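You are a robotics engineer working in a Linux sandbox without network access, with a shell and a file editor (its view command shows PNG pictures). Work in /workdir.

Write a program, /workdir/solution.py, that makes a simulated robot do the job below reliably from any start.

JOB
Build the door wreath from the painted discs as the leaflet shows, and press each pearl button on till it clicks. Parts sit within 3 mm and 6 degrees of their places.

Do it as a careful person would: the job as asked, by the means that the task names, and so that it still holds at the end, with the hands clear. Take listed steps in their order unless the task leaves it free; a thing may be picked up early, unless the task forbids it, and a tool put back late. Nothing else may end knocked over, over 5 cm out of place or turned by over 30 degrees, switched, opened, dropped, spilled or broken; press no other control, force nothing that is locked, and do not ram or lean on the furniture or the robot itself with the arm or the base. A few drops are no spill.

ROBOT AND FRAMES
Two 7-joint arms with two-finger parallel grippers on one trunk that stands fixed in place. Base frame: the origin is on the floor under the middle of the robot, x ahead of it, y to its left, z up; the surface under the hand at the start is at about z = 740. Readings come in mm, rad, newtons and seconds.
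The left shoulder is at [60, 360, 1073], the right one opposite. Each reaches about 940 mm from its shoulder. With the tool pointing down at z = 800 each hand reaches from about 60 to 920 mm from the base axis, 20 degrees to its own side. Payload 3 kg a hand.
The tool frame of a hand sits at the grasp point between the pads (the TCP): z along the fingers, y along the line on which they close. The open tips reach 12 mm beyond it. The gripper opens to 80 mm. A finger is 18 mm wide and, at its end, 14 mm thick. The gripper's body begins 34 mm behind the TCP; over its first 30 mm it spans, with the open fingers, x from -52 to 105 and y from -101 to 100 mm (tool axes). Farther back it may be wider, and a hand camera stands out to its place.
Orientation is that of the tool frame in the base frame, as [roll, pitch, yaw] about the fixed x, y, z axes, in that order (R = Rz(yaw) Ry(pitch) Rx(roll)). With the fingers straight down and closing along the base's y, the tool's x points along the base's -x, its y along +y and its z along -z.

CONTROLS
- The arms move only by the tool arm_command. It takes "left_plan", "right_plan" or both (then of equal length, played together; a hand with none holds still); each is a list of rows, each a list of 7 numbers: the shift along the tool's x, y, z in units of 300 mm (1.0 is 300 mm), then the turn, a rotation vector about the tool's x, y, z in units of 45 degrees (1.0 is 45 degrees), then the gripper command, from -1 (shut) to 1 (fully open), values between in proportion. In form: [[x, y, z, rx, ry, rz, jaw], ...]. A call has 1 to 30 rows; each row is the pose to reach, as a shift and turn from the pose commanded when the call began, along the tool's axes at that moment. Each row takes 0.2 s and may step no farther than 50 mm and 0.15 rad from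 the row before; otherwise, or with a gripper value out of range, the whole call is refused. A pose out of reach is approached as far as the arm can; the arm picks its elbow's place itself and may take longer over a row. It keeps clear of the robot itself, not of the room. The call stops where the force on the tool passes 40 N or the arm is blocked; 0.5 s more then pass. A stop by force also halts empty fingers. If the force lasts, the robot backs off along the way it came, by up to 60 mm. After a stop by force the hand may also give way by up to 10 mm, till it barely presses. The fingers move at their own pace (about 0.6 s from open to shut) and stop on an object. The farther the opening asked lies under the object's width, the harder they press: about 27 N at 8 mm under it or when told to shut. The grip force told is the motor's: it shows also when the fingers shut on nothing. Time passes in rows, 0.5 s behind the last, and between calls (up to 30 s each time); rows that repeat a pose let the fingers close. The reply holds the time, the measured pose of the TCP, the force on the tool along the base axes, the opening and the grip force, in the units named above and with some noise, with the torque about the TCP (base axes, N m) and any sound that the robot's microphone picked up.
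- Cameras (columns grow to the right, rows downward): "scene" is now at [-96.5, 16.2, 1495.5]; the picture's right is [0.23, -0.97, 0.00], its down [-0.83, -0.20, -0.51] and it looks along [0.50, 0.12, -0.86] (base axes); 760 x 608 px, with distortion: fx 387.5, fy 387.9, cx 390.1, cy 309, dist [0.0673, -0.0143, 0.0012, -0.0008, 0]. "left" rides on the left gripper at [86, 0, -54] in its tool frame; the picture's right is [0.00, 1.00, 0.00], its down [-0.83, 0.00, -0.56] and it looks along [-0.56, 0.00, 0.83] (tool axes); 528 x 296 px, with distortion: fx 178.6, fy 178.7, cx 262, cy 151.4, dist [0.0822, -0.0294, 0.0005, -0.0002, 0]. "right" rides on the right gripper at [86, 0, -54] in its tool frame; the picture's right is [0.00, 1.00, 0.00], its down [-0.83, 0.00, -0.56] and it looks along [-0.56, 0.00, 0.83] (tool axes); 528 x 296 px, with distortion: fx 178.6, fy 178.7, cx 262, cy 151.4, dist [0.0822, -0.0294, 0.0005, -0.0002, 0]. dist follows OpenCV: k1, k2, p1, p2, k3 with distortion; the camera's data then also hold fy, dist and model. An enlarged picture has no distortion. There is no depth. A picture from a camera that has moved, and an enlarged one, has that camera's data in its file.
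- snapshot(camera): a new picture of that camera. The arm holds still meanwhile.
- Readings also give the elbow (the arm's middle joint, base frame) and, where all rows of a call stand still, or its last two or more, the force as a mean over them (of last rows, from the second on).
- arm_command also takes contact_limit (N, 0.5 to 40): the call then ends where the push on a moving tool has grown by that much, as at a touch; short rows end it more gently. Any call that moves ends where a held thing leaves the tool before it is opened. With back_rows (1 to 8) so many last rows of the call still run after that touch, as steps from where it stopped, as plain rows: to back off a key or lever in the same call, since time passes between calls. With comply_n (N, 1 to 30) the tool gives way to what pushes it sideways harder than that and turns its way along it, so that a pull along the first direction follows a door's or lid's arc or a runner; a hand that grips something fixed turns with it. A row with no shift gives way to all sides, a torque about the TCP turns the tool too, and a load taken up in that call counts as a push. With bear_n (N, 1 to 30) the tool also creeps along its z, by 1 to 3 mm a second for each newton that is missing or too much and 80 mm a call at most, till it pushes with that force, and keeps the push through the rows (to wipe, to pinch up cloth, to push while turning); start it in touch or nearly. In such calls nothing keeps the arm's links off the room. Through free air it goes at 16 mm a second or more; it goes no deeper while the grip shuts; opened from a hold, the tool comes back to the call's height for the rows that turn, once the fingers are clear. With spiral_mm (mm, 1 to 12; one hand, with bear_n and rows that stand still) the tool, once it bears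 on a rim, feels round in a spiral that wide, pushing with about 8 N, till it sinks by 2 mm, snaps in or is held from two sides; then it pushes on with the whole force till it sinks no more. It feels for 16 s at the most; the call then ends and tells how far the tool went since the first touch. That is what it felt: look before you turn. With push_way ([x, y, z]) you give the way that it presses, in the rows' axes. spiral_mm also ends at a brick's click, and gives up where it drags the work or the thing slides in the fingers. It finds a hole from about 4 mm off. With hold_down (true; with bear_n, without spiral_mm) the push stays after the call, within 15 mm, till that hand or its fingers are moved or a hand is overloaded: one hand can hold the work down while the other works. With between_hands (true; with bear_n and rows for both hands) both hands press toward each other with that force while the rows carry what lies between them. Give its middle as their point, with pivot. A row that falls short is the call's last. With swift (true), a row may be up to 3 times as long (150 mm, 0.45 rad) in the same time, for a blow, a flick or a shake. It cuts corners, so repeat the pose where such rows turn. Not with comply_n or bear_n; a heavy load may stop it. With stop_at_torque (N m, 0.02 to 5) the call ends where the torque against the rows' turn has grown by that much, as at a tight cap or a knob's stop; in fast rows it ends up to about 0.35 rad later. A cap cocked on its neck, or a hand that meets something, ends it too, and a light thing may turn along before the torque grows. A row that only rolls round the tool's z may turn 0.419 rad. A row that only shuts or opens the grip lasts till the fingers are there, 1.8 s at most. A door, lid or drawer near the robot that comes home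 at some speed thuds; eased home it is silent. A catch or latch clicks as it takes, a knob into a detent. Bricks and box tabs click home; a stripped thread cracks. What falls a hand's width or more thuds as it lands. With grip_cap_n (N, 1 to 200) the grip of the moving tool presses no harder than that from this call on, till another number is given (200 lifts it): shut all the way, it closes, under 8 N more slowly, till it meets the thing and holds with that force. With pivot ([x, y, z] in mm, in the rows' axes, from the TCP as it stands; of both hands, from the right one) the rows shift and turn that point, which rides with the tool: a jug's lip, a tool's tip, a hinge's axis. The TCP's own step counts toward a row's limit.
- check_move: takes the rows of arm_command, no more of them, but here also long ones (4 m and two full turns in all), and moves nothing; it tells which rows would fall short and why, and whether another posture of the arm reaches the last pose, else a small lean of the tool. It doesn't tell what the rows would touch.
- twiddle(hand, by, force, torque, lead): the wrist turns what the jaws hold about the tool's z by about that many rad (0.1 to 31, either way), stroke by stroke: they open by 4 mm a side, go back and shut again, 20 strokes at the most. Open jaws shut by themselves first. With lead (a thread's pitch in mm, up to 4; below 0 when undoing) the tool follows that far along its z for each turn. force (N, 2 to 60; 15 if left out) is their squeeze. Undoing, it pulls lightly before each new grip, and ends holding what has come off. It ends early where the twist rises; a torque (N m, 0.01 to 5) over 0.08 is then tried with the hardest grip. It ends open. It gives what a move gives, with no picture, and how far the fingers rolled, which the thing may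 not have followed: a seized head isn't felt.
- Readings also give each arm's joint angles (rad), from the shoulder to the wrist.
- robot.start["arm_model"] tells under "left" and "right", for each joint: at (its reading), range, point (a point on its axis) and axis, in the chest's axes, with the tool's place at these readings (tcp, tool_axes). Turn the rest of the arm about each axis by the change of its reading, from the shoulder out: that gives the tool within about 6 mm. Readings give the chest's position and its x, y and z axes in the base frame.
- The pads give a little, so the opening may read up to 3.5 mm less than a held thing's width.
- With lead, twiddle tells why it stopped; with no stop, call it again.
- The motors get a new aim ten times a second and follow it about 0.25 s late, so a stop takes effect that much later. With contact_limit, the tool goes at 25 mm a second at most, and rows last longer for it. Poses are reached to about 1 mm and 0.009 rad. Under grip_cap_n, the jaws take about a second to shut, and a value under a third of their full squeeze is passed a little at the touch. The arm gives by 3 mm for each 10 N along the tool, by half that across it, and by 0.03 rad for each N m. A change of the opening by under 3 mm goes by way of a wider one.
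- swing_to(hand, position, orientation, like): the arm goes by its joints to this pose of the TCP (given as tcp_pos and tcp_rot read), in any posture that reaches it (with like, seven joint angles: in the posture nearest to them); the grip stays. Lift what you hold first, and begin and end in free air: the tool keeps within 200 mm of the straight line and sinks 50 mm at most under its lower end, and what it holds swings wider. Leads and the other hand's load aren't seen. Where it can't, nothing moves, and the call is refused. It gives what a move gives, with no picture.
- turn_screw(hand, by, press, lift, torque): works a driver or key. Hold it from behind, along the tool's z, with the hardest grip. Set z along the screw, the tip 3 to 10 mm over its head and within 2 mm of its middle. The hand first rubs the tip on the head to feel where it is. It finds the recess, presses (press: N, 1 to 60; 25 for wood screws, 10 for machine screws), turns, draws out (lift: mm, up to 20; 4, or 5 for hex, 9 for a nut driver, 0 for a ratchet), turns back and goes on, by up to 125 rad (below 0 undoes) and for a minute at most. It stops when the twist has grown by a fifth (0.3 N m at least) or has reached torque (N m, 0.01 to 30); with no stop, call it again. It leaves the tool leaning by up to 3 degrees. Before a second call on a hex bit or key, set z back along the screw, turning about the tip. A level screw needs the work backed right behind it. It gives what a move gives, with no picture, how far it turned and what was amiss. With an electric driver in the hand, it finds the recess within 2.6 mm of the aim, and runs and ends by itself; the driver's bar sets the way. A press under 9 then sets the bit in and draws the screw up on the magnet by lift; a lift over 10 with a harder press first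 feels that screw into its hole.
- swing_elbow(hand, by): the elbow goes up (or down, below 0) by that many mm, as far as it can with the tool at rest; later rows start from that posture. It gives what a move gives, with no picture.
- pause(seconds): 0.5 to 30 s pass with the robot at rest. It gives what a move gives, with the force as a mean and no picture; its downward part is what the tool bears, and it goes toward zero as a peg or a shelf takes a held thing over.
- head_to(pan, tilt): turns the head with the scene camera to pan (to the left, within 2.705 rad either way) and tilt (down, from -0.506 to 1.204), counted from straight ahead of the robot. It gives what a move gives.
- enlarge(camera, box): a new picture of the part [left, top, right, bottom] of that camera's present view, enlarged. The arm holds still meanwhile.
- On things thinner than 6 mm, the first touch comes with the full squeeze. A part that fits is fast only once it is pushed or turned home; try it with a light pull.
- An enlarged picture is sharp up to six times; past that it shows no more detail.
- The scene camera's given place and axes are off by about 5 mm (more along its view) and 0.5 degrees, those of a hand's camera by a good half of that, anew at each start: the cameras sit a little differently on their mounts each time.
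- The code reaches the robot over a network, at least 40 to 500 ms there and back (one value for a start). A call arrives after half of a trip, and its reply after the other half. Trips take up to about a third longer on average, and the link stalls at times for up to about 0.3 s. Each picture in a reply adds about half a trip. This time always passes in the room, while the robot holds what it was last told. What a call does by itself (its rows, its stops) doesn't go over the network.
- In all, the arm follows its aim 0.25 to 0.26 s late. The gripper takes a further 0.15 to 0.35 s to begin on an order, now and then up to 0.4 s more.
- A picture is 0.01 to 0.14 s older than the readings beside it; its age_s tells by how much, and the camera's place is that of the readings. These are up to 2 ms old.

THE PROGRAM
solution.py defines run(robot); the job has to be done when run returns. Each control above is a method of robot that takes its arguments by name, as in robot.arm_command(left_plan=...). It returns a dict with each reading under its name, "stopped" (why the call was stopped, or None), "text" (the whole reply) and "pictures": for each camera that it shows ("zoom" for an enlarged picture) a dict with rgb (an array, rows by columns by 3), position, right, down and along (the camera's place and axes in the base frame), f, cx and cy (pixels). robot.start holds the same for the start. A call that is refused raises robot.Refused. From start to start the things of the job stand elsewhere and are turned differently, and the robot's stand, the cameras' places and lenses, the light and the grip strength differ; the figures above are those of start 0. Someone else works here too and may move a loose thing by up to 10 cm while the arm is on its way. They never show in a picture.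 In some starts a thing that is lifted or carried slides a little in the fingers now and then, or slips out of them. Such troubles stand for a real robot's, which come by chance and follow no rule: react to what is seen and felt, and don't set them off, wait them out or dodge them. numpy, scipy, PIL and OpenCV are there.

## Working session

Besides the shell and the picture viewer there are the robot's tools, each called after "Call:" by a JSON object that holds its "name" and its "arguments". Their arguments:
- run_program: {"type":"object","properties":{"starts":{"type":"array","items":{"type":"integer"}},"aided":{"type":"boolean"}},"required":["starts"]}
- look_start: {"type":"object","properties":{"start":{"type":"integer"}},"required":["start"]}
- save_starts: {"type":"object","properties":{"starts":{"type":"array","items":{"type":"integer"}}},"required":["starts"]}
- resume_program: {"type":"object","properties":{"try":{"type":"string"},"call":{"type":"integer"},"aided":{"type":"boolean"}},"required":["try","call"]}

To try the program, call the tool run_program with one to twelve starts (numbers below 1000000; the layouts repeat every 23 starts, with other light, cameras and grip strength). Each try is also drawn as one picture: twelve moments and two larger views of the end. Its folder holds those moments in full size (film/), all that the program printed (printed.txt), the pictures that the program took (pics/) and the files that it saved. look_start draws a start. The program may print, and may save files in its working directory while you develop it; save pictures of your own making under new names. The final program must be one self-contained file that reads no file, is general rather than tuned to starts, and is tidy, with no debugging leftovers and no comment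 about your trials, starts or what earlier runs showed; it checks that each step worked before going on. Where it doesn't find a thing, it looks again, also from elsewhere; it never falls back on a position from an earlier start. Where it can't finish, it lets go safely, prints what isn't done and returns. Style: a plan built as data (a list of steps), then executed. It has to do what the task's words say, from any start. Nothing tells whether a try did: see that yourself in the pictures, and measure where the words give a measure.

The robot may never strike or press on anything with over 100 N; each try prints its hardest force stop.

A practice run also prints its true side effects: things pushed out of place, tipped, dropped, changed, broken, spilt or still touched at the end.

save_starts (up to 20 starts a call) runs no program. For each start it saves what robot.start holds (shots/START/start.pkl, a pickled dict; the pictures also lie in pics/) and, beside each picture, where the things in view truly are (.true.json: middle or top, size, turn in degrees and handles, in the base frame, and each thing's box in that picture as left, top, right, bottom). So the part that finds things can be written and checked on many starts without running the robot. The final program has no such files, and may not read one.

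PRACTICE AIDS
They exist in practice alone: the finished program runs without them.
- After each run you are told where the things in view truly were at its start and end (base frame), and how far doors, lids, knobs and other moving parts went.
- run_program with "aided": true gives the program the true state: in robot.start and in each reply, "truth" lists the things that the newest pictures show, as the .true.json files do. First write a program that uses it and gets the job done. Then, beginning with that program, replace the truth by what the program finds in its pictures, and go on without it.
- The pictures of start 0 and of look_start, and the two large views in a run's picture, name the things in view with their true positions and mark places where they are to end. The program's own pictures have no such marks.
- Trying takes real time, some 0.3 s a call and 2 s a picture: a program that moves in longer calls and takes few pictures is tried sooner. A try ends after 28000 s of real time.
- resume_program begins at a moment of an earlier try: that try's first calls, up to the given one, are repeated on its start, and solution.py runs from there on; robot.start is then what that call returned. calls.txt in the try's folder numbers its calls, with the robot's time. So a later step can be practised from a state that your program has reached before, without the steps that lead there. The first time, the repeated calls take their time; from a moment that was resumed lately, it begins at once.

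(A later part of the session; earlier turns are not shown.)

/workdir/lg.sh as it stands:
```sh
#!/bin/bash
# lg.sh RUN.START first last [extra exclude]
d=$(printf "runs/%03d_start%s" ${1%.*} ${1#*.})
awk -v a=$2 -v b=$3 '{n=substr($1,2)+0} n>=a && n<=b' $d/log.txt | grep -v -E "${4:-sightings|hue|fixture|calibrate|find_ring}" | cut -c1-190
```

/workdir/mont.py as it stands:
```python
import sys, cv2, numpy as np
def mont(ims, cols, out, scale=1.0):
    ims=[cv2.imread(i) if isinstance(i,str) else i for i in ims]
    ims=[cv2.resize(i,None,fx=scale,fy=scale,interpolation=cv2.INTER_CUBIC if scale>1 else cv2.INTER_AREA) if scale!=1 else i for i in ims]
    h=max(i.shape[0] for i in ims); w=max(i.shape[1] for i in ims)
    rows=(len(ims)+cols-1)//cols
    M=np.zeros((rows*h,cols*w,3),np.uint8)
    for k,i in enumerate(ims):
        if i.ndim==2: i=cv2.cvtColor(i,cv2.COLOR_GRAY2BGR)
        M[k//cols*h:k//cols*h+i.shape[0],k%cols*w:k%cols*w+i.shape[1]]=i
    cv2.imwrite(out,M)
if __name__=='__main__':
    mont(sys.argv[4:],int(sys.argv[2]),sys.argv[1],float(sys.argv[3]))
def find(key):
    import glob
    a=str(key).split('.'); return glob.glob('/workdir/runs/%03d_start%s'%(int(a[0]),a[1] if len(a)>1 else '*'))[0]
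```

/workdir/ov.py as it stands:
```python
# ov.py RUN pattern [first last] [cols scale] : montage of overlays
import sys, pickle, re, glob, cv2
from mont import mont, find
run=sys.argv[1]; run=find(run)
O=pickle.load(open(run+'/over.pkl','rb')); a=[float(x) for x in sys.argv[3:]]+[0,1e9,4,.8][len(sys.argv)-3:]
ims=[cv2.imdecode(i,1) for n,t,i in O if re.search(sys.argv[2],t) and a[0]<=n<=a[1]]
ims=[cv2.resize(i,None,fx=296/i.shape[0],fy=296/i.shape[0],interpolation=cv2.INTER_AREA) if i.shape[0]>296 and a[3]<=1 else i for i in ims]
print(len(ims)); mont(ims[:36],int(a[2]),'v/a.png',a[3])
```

```bash
cd /workdir && ./lg.sh 14.5 2070 2112 "hue|fixture|genexpr|sightings [^b]" | cut -c1-170; python3 ov.py 14.5 '(confirm|measure) butt' 2070 2130 3 1.0
```

```text
[2070 3576s] >>> picture 7, butterfly at -60 degrees from the hanger: FORCED
[2073 3581s] survey 
[2082 3586s]    sightings bow scene 1 [675.4 491.2 757.6] tilt 0 fit 0.78 TRUE wooden bow err [ 9.4  1.2 -0.4] tilt 0
[2083 3586s]    sightings butterfly scene 1 [586.4  70.2 758.3] tilt 10 fit 0.67 TRUE wooden butterfly err [-3.6 -1.8  2.3] tilt 10
[2083 3586s]    survey missing [] (5.9 cpu)
[2083 3586s]    choose butterfly at [586.4  70.2 758.3] tilt 10: left direct True cost 4.0 width 20.9 play 5.5 tool [586.5  71.5 767.8 -54.4  -7.1   0.4] (1.4 cpu)
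[2085 3601s]    measure butterfly left 1 [587.1  69.6 757.4] tilt 9 fit 0.67 TRUE wooden butterfly err [-2.9 -2.4  1.4] tilt 10
[2090 3610s]    measure butterfly left 2 [587.7  70.2 756.2] tilt 9 fit 0.58 TRUE wooden butterfly err [-2.3 -1.8  0.2] tilt 10
[2090 3610s]    choose butterfly at [587.7  70.2 756.2] tilt 9: left direct True cost 4.4 width 20.9 play 5.5 tool [587.8  71.7 767.7 -55.7  -7.1   0.5] (0.7 cpu)
[2092 3618s]    confirm butterfly moved [0.2 0.4 0. ] turn 0.1 fit 0.41
[2092 3618s] >>> picture 7, butterfly at -60 degrees from the hanger: the butterfly has moved
[2092 3618s] survey 
[2100 3622s]    sightings bow scene 1 [675.4 491.2 757.6] tilt 0 fit 0.78 TRUE wooden bow err [ 9.4  1.2 -0.4] tilt 0
[2101 3622s]    sightings butterfly scene 1 [586.3  70.3 758.3] tilt 10 fit 0.67 TRUE wooden butterfly err [-3.7 -1.7  2.3] tilt 10
[2101 3622s]    survey missing [] (5.9 cpu)
[2101 3622s]    choose butterfly at [586.3  70.3 758.3] tilt 10: left direct True cost 4.0 width 20.9 play 5.5 tool [586.4  71.5 767.9 -54.4  -7.1   0.4] (1.4 cpu)
[2103 3637s]    measure butterfly left 1 [587.3  69.6 757.2] tilt 9 fit 0.66 TRUE wooden butterfly err [-2.7 -2.4  1.2] tilt 10
[2108 3647s]    measure butterfly left 2 [587.8  70.2 756. ] tilt 9 fit 0.58 TRUE wooden butterfly err [-2.2 -1.8 -0. ] tilt 10
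[2108 3647s]    choose butterfly at [587.8  70.2 756. ] tilt 9: left direct True cost 4.5 width 20.9 play 5.5 tool [587.9  71.7 767.5 -54.6  -7.1   0.4] (0.7 cpu)
[2110 3654s]    confirm butterfly moved [-0.1  0.3  0. ] turn 0.1 fit 0.39
[2110 3654s] >>> picture 7, butterfly at -60 degrees from the hanger: the butterfly has moved
[2110 3654s] survey 
12
```

View /workdir/v/a.png

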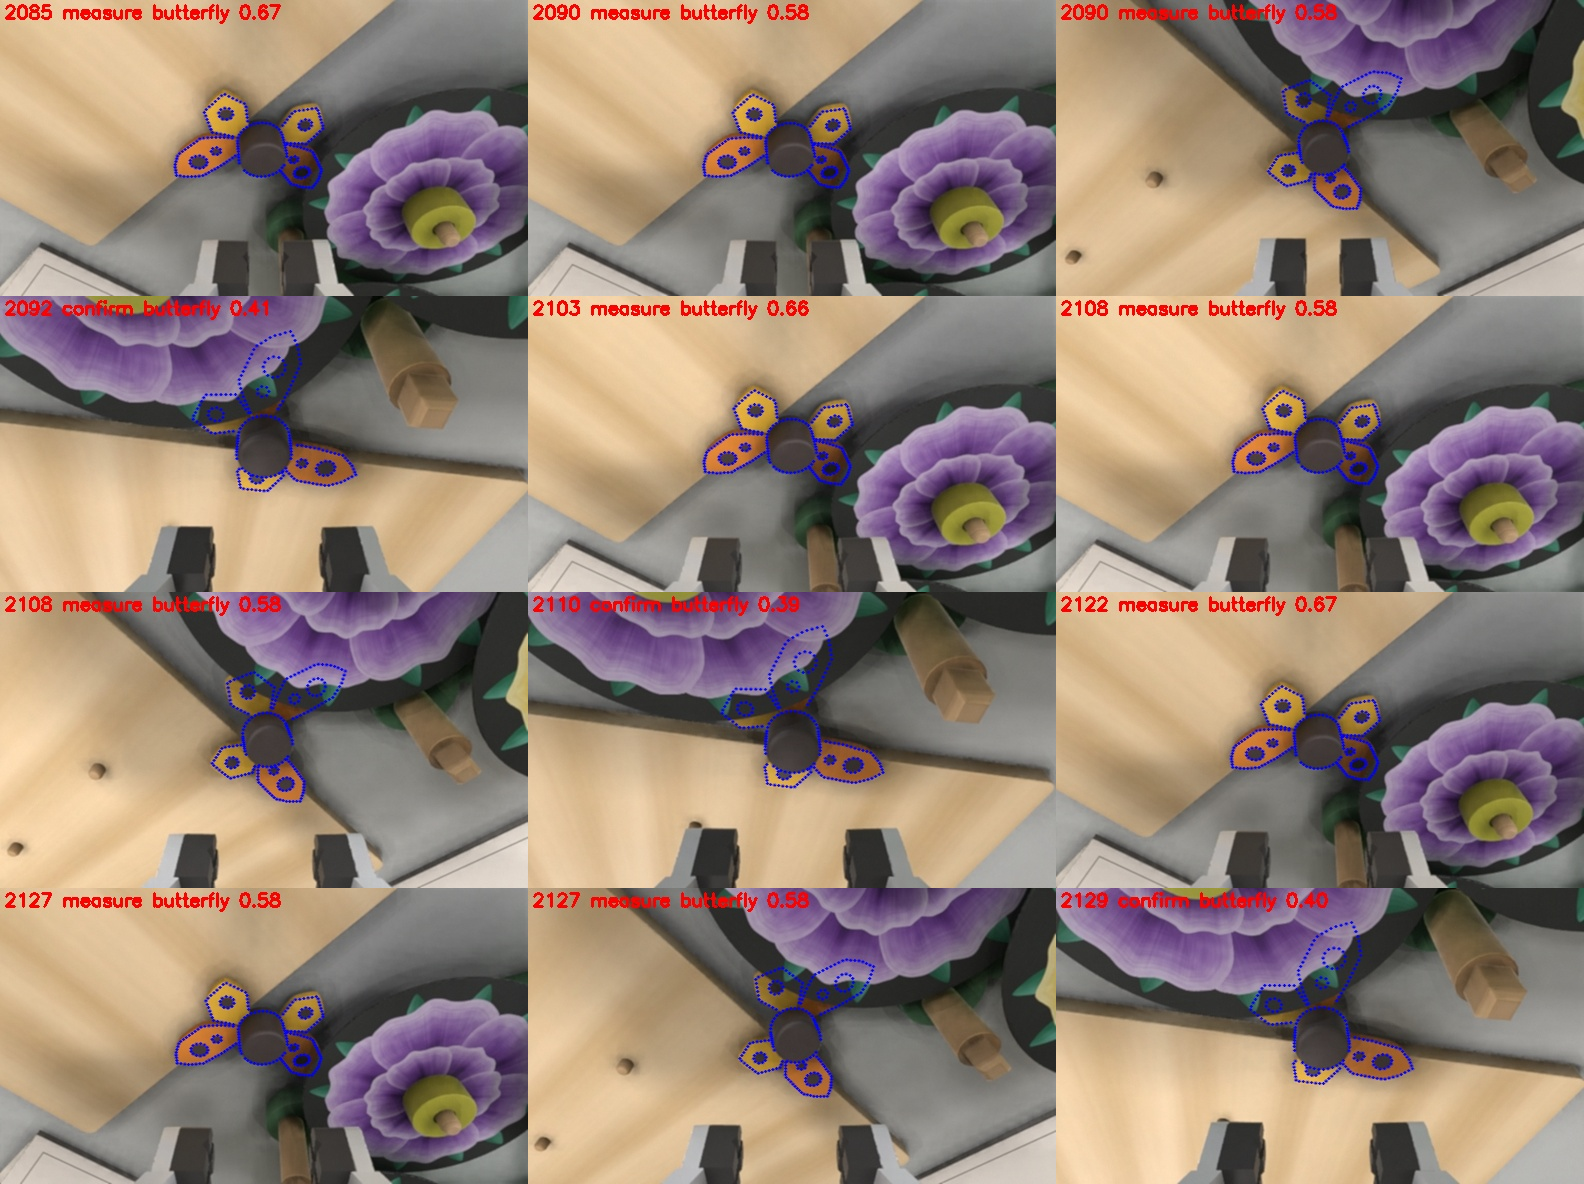

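```bash
cd /workdir && ./lg.sh 14.7 1990 2702 "hue|fixture|genexpr|sightings|check_grip|track_w|survey $" | cut -c1-165 | head -64; python3 ov.py 14.7 '(confirm|measure) pearl' 2400 2702 4 0.8
```

```text
[1998 3484s]    survey missing [] (80.5 cpu)
[1998 3484s]    choose pearl button at [420.9 -18.1 757.2] tilt 0: right direct True cost 2.8 width 18.0 play 5.5 tool [420.9 -18.1 763.2 -43.5  -0.   -0. ] (1.7 cpu
[2005 3507s]    measure pearl button right 1 [421.7 -17.8 757.2] tilt 0 fit 0.84 TRUE pearl button err [-0.3  0.2  0.2] tilt 0
[2005 3507s]    choose pearl button at [421.7 -17.8 757.2] tilt 0: right direct True cost 1.5 width 18.0 play 5.5 tool [421.7 -17.8 763.2 -65.9   0.   -0. ] (0.9 cpu
[2007 3512s]    confirm pearl button moved [ 0.3 -0.2 -0. ] turn 0.0 fit 0.84
[2009 3516s]    touch left 0.0 off [-0.1  0.4  0.2] limit 6 force [0.4, -0.4, -0.7] (0.0 cpu)
[2012 3521s]    pick width 17.0 held [-0.2  0.   6.2] lean 0 (0.0 cpu)
[2014 3525s]    check_peg  moved [-0. -0. -0.] turn 0.0 fit 0.57
[2015 3525s] slide_on right [354.2 215.4 809.4 -22.7  -0.1  -0.2]
[2018 3532s]    touch left 0.0 off [0.2 0.1 0.1] limit 4 force [-0.3, -0.4, 0.2] (0.0 cpu)
[2019 3534s] HEARD heard: snap
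[2019 3534s]    touch left 4.3 off [0.5 0.3 4.3] limit 8 force [0.5, 0.0, 0.1] (0.0 cpu)
[2023 3538s]    seat_gap pearl button moved [-0.1  0.9  0.9] turn 0.0 fit 0.76
[2023 3538s] >>> done: picture 6, pearl button at -150 degrees from the hanger
[2023 3538s]    choose pearl button at [369.8 397.1 749. ] tilt 90: None (0.2 cpu)
[2027 3549s]    measure pearl button left 1 [368.9 409.6 749. ] tilt 90 fit 0.23 true?
[2029 3556s]    measure pearl button left 1 [365.6 422.2 762. ] tilt 60 fit 0.36 true?
[2029 3556s] >>> picture 6, pearl button at 90 degrees from the hanger: the pearl button is not where it was seen
[2066 3616s]    measure pearl button left 1 [502.6 340.2 776. ] tilt 90 fit 0.40 TRUE pink flower disc err [-19.4  22.2   3. ] tilt 0
[2068 3621s]    measure pearl button left 1 [497.6 327.5 776. ] tilt 90 fit 0.41 TRUE pink flower disc err [-24.4   9.5   3. ] tilt 0
[2077 3639s]    measure pearl button left 1 [525.  129.3 749. ] tilt 90 fit 0.21 true?
[2079 3644s]    measure pearl button left 1 [519.6 127.7 752.1] tilt 75 fit 0.53 true?
[2084 3654s]    measure pearl button left 2 [518.9 125.7 749. ] tilt 90 fit 0.31 true?
[2086 3659s]    measure pearl button left 1 [519.8 145.6 749. ] tilt 90 fit 0.33 true?
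[2089 3663s]    survey missing [] (42.1 cpu)
[2089 3663s]    choose pearl button at [563.8 347.2 749. ] tilt 90: None (1.8 cpu)
[2091 3669s]    measure pearl button left 1 [573.5 341.5 778.6] tilt 40 fit 0.46 true?
[2093 3674s]    measure pearl button left 2 [561.1 342.1 776. ] tilt 90 fit 0.31 true?
[2098 3684s]    measure pearl button left 1 [579.3 337.8 749.4] tilt 126 fit 0.44 true?
[2100 3688s]    measure pearl button left 2 [564.2 306.7 776. ] tilt 90 fit 0.39 true?
[2100 3688s] >>> picture 6, pearl button at 90 degrees from the hanger: the pearl button is not where it was seen
[2144 3760s] STOPPED stopped in row 9 (left hand): the force on the tool passed its limit at 40 N (the readings are from after the stop); the commanded pose is now t
[2144 3760s] >>> picture 6, pearl button at 90 degrees from the hanger: the left hand did not arrive: stopped in row 9 (left hand): the force on the tool passed its 
[2199 3842s]    measure pearl button left 1 [489.2 289.8 776. ] tilt 90 fit 0.40 true?
[2201 3848s]    measure pearl button left 1 [495.7 282.2 794.8] tilt 36 fit 0.44 true?
[2206 3856s]    measure pearl button left 2 [493.8 294.7 776. ] tilt 90 fit 0.29 true?
[2209 3867s]    measure pearl button left 1 [483.3 286.5 792. ] tilt 90 fit 0.48 true?
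[2217 3881s]    measure pearl button left 1 [398.6 157.  776. ] tilt 90 fit 0.40 true?
[2219 3888s]    measure pearl button left 1 [422.7 206.1 776. ] tilt 90 fit 0.37 true?
[2227 3904s]    measure pearl button left 1 [364.7 185.7 794.8] tilt 39 fit 0.47 true?
[2229 3908s]    measure pearl button left 2 [365.9 175.7 792. ] tilt 90 fit 0.31 true?
[2231 3915s]    measure pearl button left 1 [353.9 178.5 793.3] tilt 22 fit 0.46 true?
[2233 3919s]    measure pearl button left 2 [341.5 176.9 791. ] tilt 0 fit 0.29 true?
[2287 4004s]    survey missing [] (93.7 cpu)
[2287 4004s]    choose pearl button at [597.5 237.6 749. ] tilt 90: left direct False cost 75.3 width 16.0 play 5.5 tool [602.6 236.7 758.4   2.8   1.2   6.9] (0.2 c
[2290 4014s]    measure pearl button left 1 [596.7 237.  749. ] tilt 90 fit 0.88 true?
[2292 4018s]    measure pearl button left 2 [596.6 237.  749. ] tilt 90 fit 0.88 true?
[2292 4018s]    choose pearl button at [596.6 237.  749. ] tilt 90: left direct False cost 77.2 width 16.0 play 5.5 tool [601.8 236.1 758.4   3.1   1.2   6.9] (0.2 c
[2295 4028s]    confirm pearl button moved [ 0.9  0.9 -0. ] turn 0.0 fit 0.42
[2297 4033s]    touch left 0.0 off [ 0.1 -0.5 -0.1] limit 6 force [0.9, -0.1, -0.7] (0.0 cpu)
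[2300 4038s]    pick width 16.2 held [4.2 0.  9.9] lean 90 (0.0 cpu)
[2300 4038s] put_down left
[2300 4038s] FORCED DROP pearl button 5 9 [599.1 164.6 835. ] from ring 191
[2303 4046s] >>> picture 6, pearl button at 90 degrees from the hanger: FORCED
[2381 4172s]    measure pearl button left 1 [325.7 144.1 749. ] tilt 90 fit 0.11 true?
[2383 4179s]    measure pearl button left 1 [327.8 172.9 792. ] tilt 90 fit 0.46 true?
[2386 4185s]    measure pearl button left 2 [332.9 168.1 749. ] tilt 90 fit 0.32 true?
[2388 4190s]    measure pearl button left 1 [336.6 162.7 793.1] tilt 145 fit 0.42 true?
[2411 4228s]    measure pearl button left 1 [383.7 247.9 795. ] tilt 41 fit 0.45 true?
[2413 4233s]    measure pearl button left 2 [384.  245.5 792. ] tilt 90 fit 0.28 true?
[2415 4238s]    measure pearl button left 1 [383.2 233.8 794.9] tilt 40 fit 0.48 true?
[2418 4248s]    measure pearl button left 2 [372.  219.6 792. ] tilt 90 fit 0.29 TRUE white flower disc err [18.   4.6  3. ] tilt 0
[2431 4270s]    survey missing [] (88.4 cpu)
[2431 4270s]    choose pearl button at [595.4 194.7 749. ] tilt 90: left direct False cost 73.3 width 16.0 play 5.5 tool [600.5 194.  758.4   9.5   0.9   6.9] (0.3 c
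39
```

View /workdir/v/a.png

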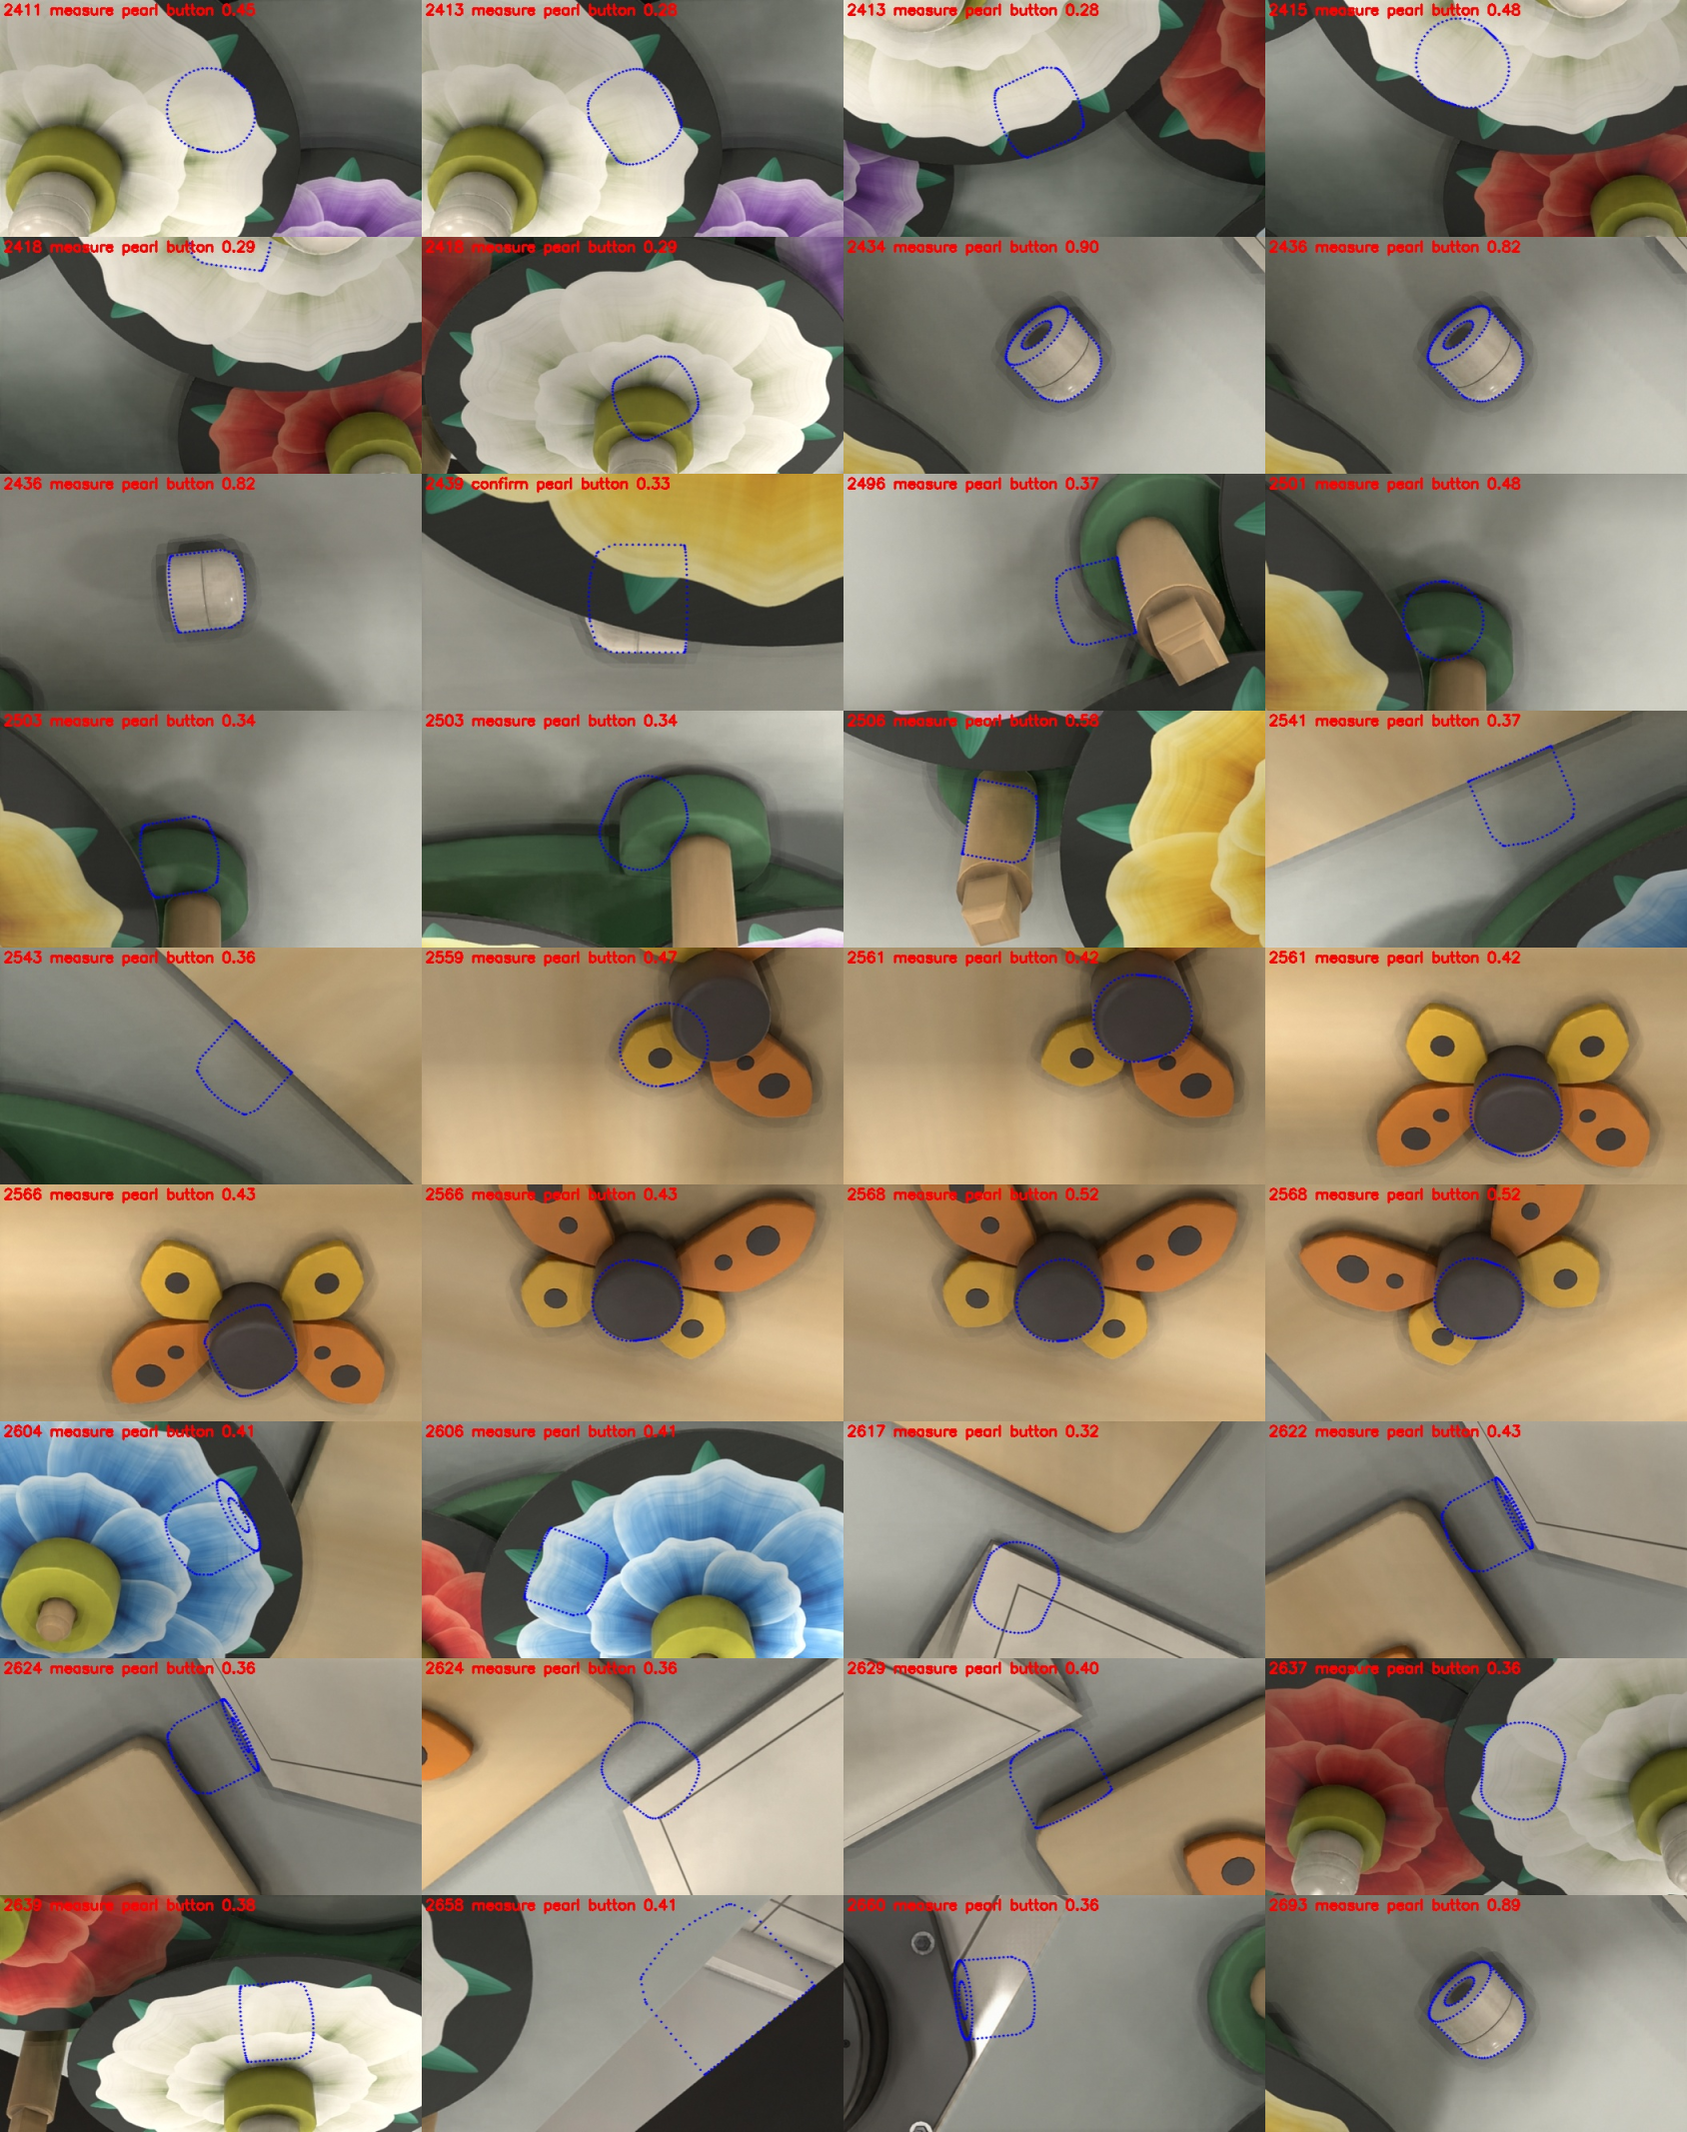

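```bash
cd /workdir && wc -l src/*.py && cat src/a_geometry.py src/b_shapes.py
```

```text
   105 src/a_geometry.py
   193 src/b_shapes.py
   236 src/c_vision.py
   212 src/d_world.py
   390 src/e_hands.py
   137 src/f_finding.py
   311 src/g_survey.py
   232 src/h_planning.py
   276 src/i_builder.py
  2092 total
"""Build the door wreath with a two-armed robot.

Lengths are in mm, angles in degrees, and a pose is a 4 x 4 matrix in the robot's base frame.
PLAN lists the leaflet's steps; Builder carries them out and checks each one.
"""
from dataclasses import dataclass
from itertools import accumulate, chain, islice, product

import cv2
import numpy as np
from numpy.linalg import inv, norm
from scipy.optimize import linear_sum_assignment
from scipy.spatial.transform import Rotation

# ------------------------------------------------------------------------------------ poses

X, Y, Z = np.eye(3)


class Setback(Exception):
    """An action did not work out; the step may be tried again."""


def shift(offsets):
    """Poses that translate by the offsets."""
    offsets = np.asarray(offsets, float)
    poses = np.tile(np.eye(4), offsets.shape[:-1] + (1, 1))
    poses[..., :3, 3] = offsets
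    return poses


def turn(axis, degrees):
    """Poses that rotate about the axis; the axis' length scales the angle."""
    vectors = np.radians(degrees)[..., None] * axis
    poses = shift(np.zeros_like(vectors))
    matrices = Rotation.from_rotvec(vectors.reshape(-1, 3)).as_matrix()
    poses[..., :3, :3] = matrices.reshape(vectors.shape + (3,))
    return poses


def spot(poses):
    """The origins of poses."""
    return poses[..., :3, 3]


def placed(poses, points):
    """Points given in the frames of the poses, in the outer frame."""
    return points @ np.swapaxes(poses[..., :3, :3], -1, -2) + spot(poses)[..., None, :]


def unit(vectors):
    return vectors / (norm(vectors, axis=-1, keepdims=True) + 1e-9)


def dot(a, b):
    return (a * b).sum(-1)


def angle_between(a, b):
    return np.degrees(np.arccos(np.clip(dot(unit(a), unit(b)), -1, 1)))


def tilt(poses):
    """How far the z axes of poses are from pointing up."""
    return angle_between(poses[..., :3, 2], Z)


def heading(vectors):
    return np.degrees(np.arctan2(vectors[..., 1], vectors[..., 0]))


def polar(radius, degrees, height=0.0):
    angle = np.radians(degrees)
    return np.stack(np.broadcast_arrays(radius * np.cos(angle), radius * np.sin(angle), height), -1)


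def rotation_vector(poses):
    """The turns of poses as rotation vectors, in radians."""
    return Rotation.from_matrix(poses[..., :3, :3]).as_rotvec()


def turn_between(a, b):
    """The angles between the orientations of poses."""
    return np.degrees(norm(rotation_vector(inv(a) @ b), axis=-1))


def blend(a, b, share):
    """The pose that lies that share of the way from one pose to another."""
    return a @ shift(share * spot(inv(a) @ b)) @ turn(rotation_vector(inv(a) @ b), np.degrees(share))


def sighted(point, eye, heights):
    """The points at these heights on the line from the eye through the point."""
    return point + np.multiply.outer((heights - point[2]) / (eye - point)[2], eye - point)


def grid(xs, ys, z=0.0):
    return np.array(list(product(xs, ys, [z])), float)


def fingers_down(yaw=0.0, pitch=0.0):
    """Tool poses that point down; a positive pitch raises the camera's side."""
    return turn(Z, yaw) @ turn(Y, 180.0 + np.asarray(pitch))


# ----------------------------------------------------------------------------------- shapes


def circle(radius, height, centre=(0, 0), start=0, end=360):
    return polar(radius, np.linspace(start, end, 73), height) + [*centre, 0]


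def rectangle(x0, x1, y0, y1, height):
    return np.array([(x0, y0, height), (x1, y0, height), (x1, y1, height), (x0, y1, height),
                     (x0, y0, height)], float)


def mirrored(*lines):
    return [np.asarray(line) * [1, side, 1] for line in lines for side in (1, -1)]


def flat(height, *corners):
    return np.array([(x, y, height) for x, y in corners])


def turned(*profile, centre=(0, 0)):
    """The vertices of a convex turned solid, from its (radius, height) profile."""
    return np.vstack([circle(radius, height, centre)[:-1:2] for radius, height in profile])


def along(line, spacing):
    """Evenly spaced points on a polyline, and its direction at each."""
    legs = np.diff(line, axis=0)
    run = np.r_[0, np.cumsum(norm(legs, axis=1))]
    count = max(int(run[-1] / spacing), 6)
    marks = (np.arange(count) + 0.5) * run[-1] / count
    leg = np.searchsorted(run, marks) - 1
    directions = unit(legs[leg])
    return line[leg] + directions * (marks - run[leg])[:, None], directions


class Shape:
    """The edges that a rigid thing shows.

    They are the silhouettes of its convex solids and the lines on its upper and under faces.
    Covers are upright cylinders (x, y, radius, bottom, top) that hide what lies behind them.
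    """

    def __init__(self, spacing, solids=(), upper=(), under=(), covers=()):
        self.spacing, self.solids, self.upper, self.under = spacing, solids, upper, under
        self.covers = np.reshape(covers, (-1, 5))
        self.lines = [[along(line, spacing) for line in lines] for lines in (upper, under)]

    def edges(self, view, pose):
        """Points on the edges that the view shows, and the edges' normals in its picture."""
        eye = placed(inv(pose), view.eye[None])[0]
        pieces = [(np.zeros((0, 3)), np.zeros((0, 3)))]
        for solid in self.solids:
            pixels = view.project(placed(pose, solid)).astype(np.float32)
            hull = cv2.convexHull(pixels, returnPoints=False)[:, 0]
            pieces.append(along(solid[np.r_[hull, hull[0]]], self.spacing))
        for lines, facing in zip(self.lines, (1, -1)):
            pieces += [line for line in lines if facing * unit(eye - line[0][0])[2] > 0.12]
        points, directions = (np.vstack(column) for column in zip(*pieces))
        shown = ~self.covered(points, eye)
        points, directions = placed(pose, points[shown]), directions[shown] @ pose[:3, :3].T
        tangents = unit(view.project(points + 0.1 * directions) - view.project(points))
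        shown = view.shows(points)
        return points[shown], tangents[shown, ::-1] * [1, -1]

    def covered(self, points, eye):
        rays = (eye - points)[:, None]
        centres = self.covers[:, :2] - points[:, None, :2]
        rise = np.maximum(rays[..., 2], 1e-6)
        enter = np.maximum(self.covers[:, 3] - points[:, None, 2], 0.3) / rise
        leave = (self.covers[:, 4] - points[:, None, 2]) / rise
        nearest = dot(centres, rays[..., :2]) / (dot(rays[..., :2], rays[..., :2]) + 1e-9)
        miss = norm(np.clip(nearest, enter, leave)[..., None] * rays[..., :2] - centres, axis=-1)
        return ((leave > enter) & (miss < self.covers[:, 2] - 0.3)).any(1)


@dataclass(eq=False)
class Kind:
    """A kind of loose part. Its origin is the middle of its underside."""
    name: str
    count: int
    shape: Shape
    radius: float  # of the round body that the fingers hold
    height: float
    span: float = 0.0  # radius of the plate or wings round the body
    deck: float = 0.0  # their thickness
    crown: float = 0.0  # height of the body's rounded top
    reversible: bool = False
    keyed: bool = False  # fits its post only when turned right
    clicks: bool = False
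    rights_itself: float = 0.0  # the tilt from which it falls back on its underside

    @property
    def extent(self):
        return max(self.span, self.radius)

    def lowest(self, poses):
        """The height of the part's lowest point in each pose."""
        return placed(poses, np.vstack([*self.shape.solids, circle(0.9 * self.span, 0)]))[..., 2].min(-1)


BORE = 4.54


def spacer(name, height, rights_itself):
    shape = Shape(1.2, [turned((10.45, 0), (10.9, 0.45), (10.9, height - 0.45), (10.45, height))],
                  upper=[circle(10.77, height - 0.13), circle(BORE, height)],
                  under=[circle(10.77, 0.13), circle(BORE, 0)])
    return Kind(name, 3, shape, 10.9, height, reversible=True, rights_itself=rights_itself)


def disc(colour):
    hub, plate = turned((13.4, 1.2), (13.4, 13.55), (12.95, 14)), np.vstack([circle(60, 0), circle(60, 1.2)])
    shape = Shape(2.5, [hub, plate], upper=[circle(13.27, 13.87), circle(BORE, 14)], covers=[(0, 0, 13.4, 0, 14)])
    return Kind(colour + " disc", 1, shape, 13.4, 14, span=60, deck=1.2, rights_itself=30)


def ornament(name, span, *lines):
    knob = turned((10.45, 4.5), (10.45, 16.3), (10, 17.3), (9, 17.7))
    shape = Shape(1.8, [knob], upper=mirrored(*lines), covers=[(0, 0, 10.45, 0, 17.5)])
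    return Kind(name, 1, shape, 10.45, 17.7, span=span, deck=4.5, crown=1.4, keyed=True,
                rights_itself=30)


SHORT = spacer("short spacer", 12, rights_itself=40)
TALL = spacer("tall spacer", 28, rights_itself=24)
DISCS = RED, PINK, VIOLET, WHITE, BLUE, YELLOW = [
    disc(colour) for colour in ("red", "pink", "violet", "white", "blue", "yellow")]
PEARL = Kind("pearl button", 6,
             Shape(1.0, [turned((9, 0), (9, 12), (7.7, 14.6), (4, 15.7), (0.5, 16))],
                   under=[circle(9, 0), circle(4.3, 0)]),
             9, 16, crown=4, clicks=True, rights_itself=32)
PEARL_HOLE = Shape(0.7, under=[circle(4.3, 0)])
BOW = ornament(
    "bow", 45,
    flat(4, (7.8, 10.9), (15.1, 24.4), (17.9, 32.1), (18.3, 38.2), (14.1, 41.7), (7.7, 43.9),
         (0.1, 43.9), (-5.9, 42.2), (-9, 36.2), (-9.9, 28.9), (-5.6, 11.8)),
    flat(3, (-7.8, 10.6), (-26.3, 27), (-29.1, 26.9), (-31, 21.8), (-34, 17.3), (-32.4, 14.3),
         (-11.1, 5.6)))
BUTTERFLY = ornament(
    "butterfly", 45,
    flat(4.2, (10.1, 9), (17.2, 14.5), (26, 23), (27.6, 29.7), (27.5, 35.4), (21, 36.6),
         (14, 35.8), (2.6, 26.7), (0.9, 19), (0.3, 12)),
    flat(3.9, (-0.3, 12), (-1.2, 22.2), (-11.5, 27.1), (-21.5, 20.4), (-18, 10.7), (-8.9, 7.7)),
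    circle(4, 4.5, (16.9, 26)), circle(2.2, 4.5, (8.9, 19)), circle(3, 4.2, (-12.1, 18)))
KINDS = [SHORT, TALL, *DISCS, PEARL, BOW, BUTTERFLY]


# The fixtures' origins are on the table. The ring's x axis points at its hanger.
TABLE_HEIGHT = 740.0
RING_TOP, RING_INNER, RING_OUTER = 13.8, 71.2, 125.0
HANGER = (134.2, 0)
BOARD_TOP, BOARD_HALF = 9.2, (167.3, 131.5)
BOARD_PINS = [(103, 65), (0, -65), (-103, 65), (118, -65),
              *[(x, y + step) for x, y in ((0, 68), (-114.5, -67)) for step in (-44, 0, 44)]]
TABLE_FRONT, TABLE_HALF = -200.0, 600.0
TABLE = Shape(12, upper=[flat(0, (TABLE_FRONT, 400), (TABLE_FRONT, -TABLE_HALF), (300, -TABLE_HALF))])
LEAFLET_AHEAD, LEAFLET_HALF, LEAFLET_TOP, LEAFLET_SLOPE = 191.0, 210.0, 265.5, 1.732
LEAFLET = Shape(8, upper=[frame[:, [0, 1, 0]] / [LEAFLET_SLOPE, 1, 1] for frame in (
    rectangle(5.7, LEAFLET_TOP, -LEAFLET_HALF, LEAFLET_HALF, 0), rectangle(12.7, 238.7, -201, 201, 0))])
BOARD_PLACES = [(8, 315, 0), (8, -315, 0)]
BOARD = Shape(8, upper=[rectangle(-BOARD_HALF[0], BOARD_HALF[0], -BOARD_HALF[1], BOARD_HALF[1],
                                  BOARD_TOP)])


@dataclass(frozen=True)
class Peg:
    """A round peg or a square-tipped post on the ring."""
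    bearing: float
    top: float
    square: bool = False

    @property
    def offset(self):
        return polar(138 if self.square else 98, self.bearing)

    def solids(self, level):
        """Its solids above the level."""
        centre, top = self.offset[:2], self.top
        if not self.square:
            return [turned((4, level), (4, top - 1.8), (2.7, top), centre=centre)]
        tip = [rectangle(-half, half, -half, half, z)[:4] + self.offset
               for half, z in ((4, POST_SHOULDER), (4, top - 1.7), (2.8, top))]
        return [np.vstack(tip), turned((7, RING_TOP), (7, POST_SHOULDER), centre=centre)]


POST_SHOULDER = 50.2
SHORT_PEGS = RED_PEG, PINK_PEG, VIOLET_PEG = [Peg(bearing, 47.5) for bearing in (150, 30, -90)]
TALL_PEGS = WHITE_PEG, BLUE_PEG, YELLOW_PEG = [Peg(bearing, 63.5) for bearing in (-150, 90, -30)]
POSTS = BUTTERFLY_POST, BOW_POST = [Peg(bearing, 61.6, square=True) for bearing in (-60, 180)]
PEGS = SHORT_PEGS + TALL_PEGS + POSTS
```

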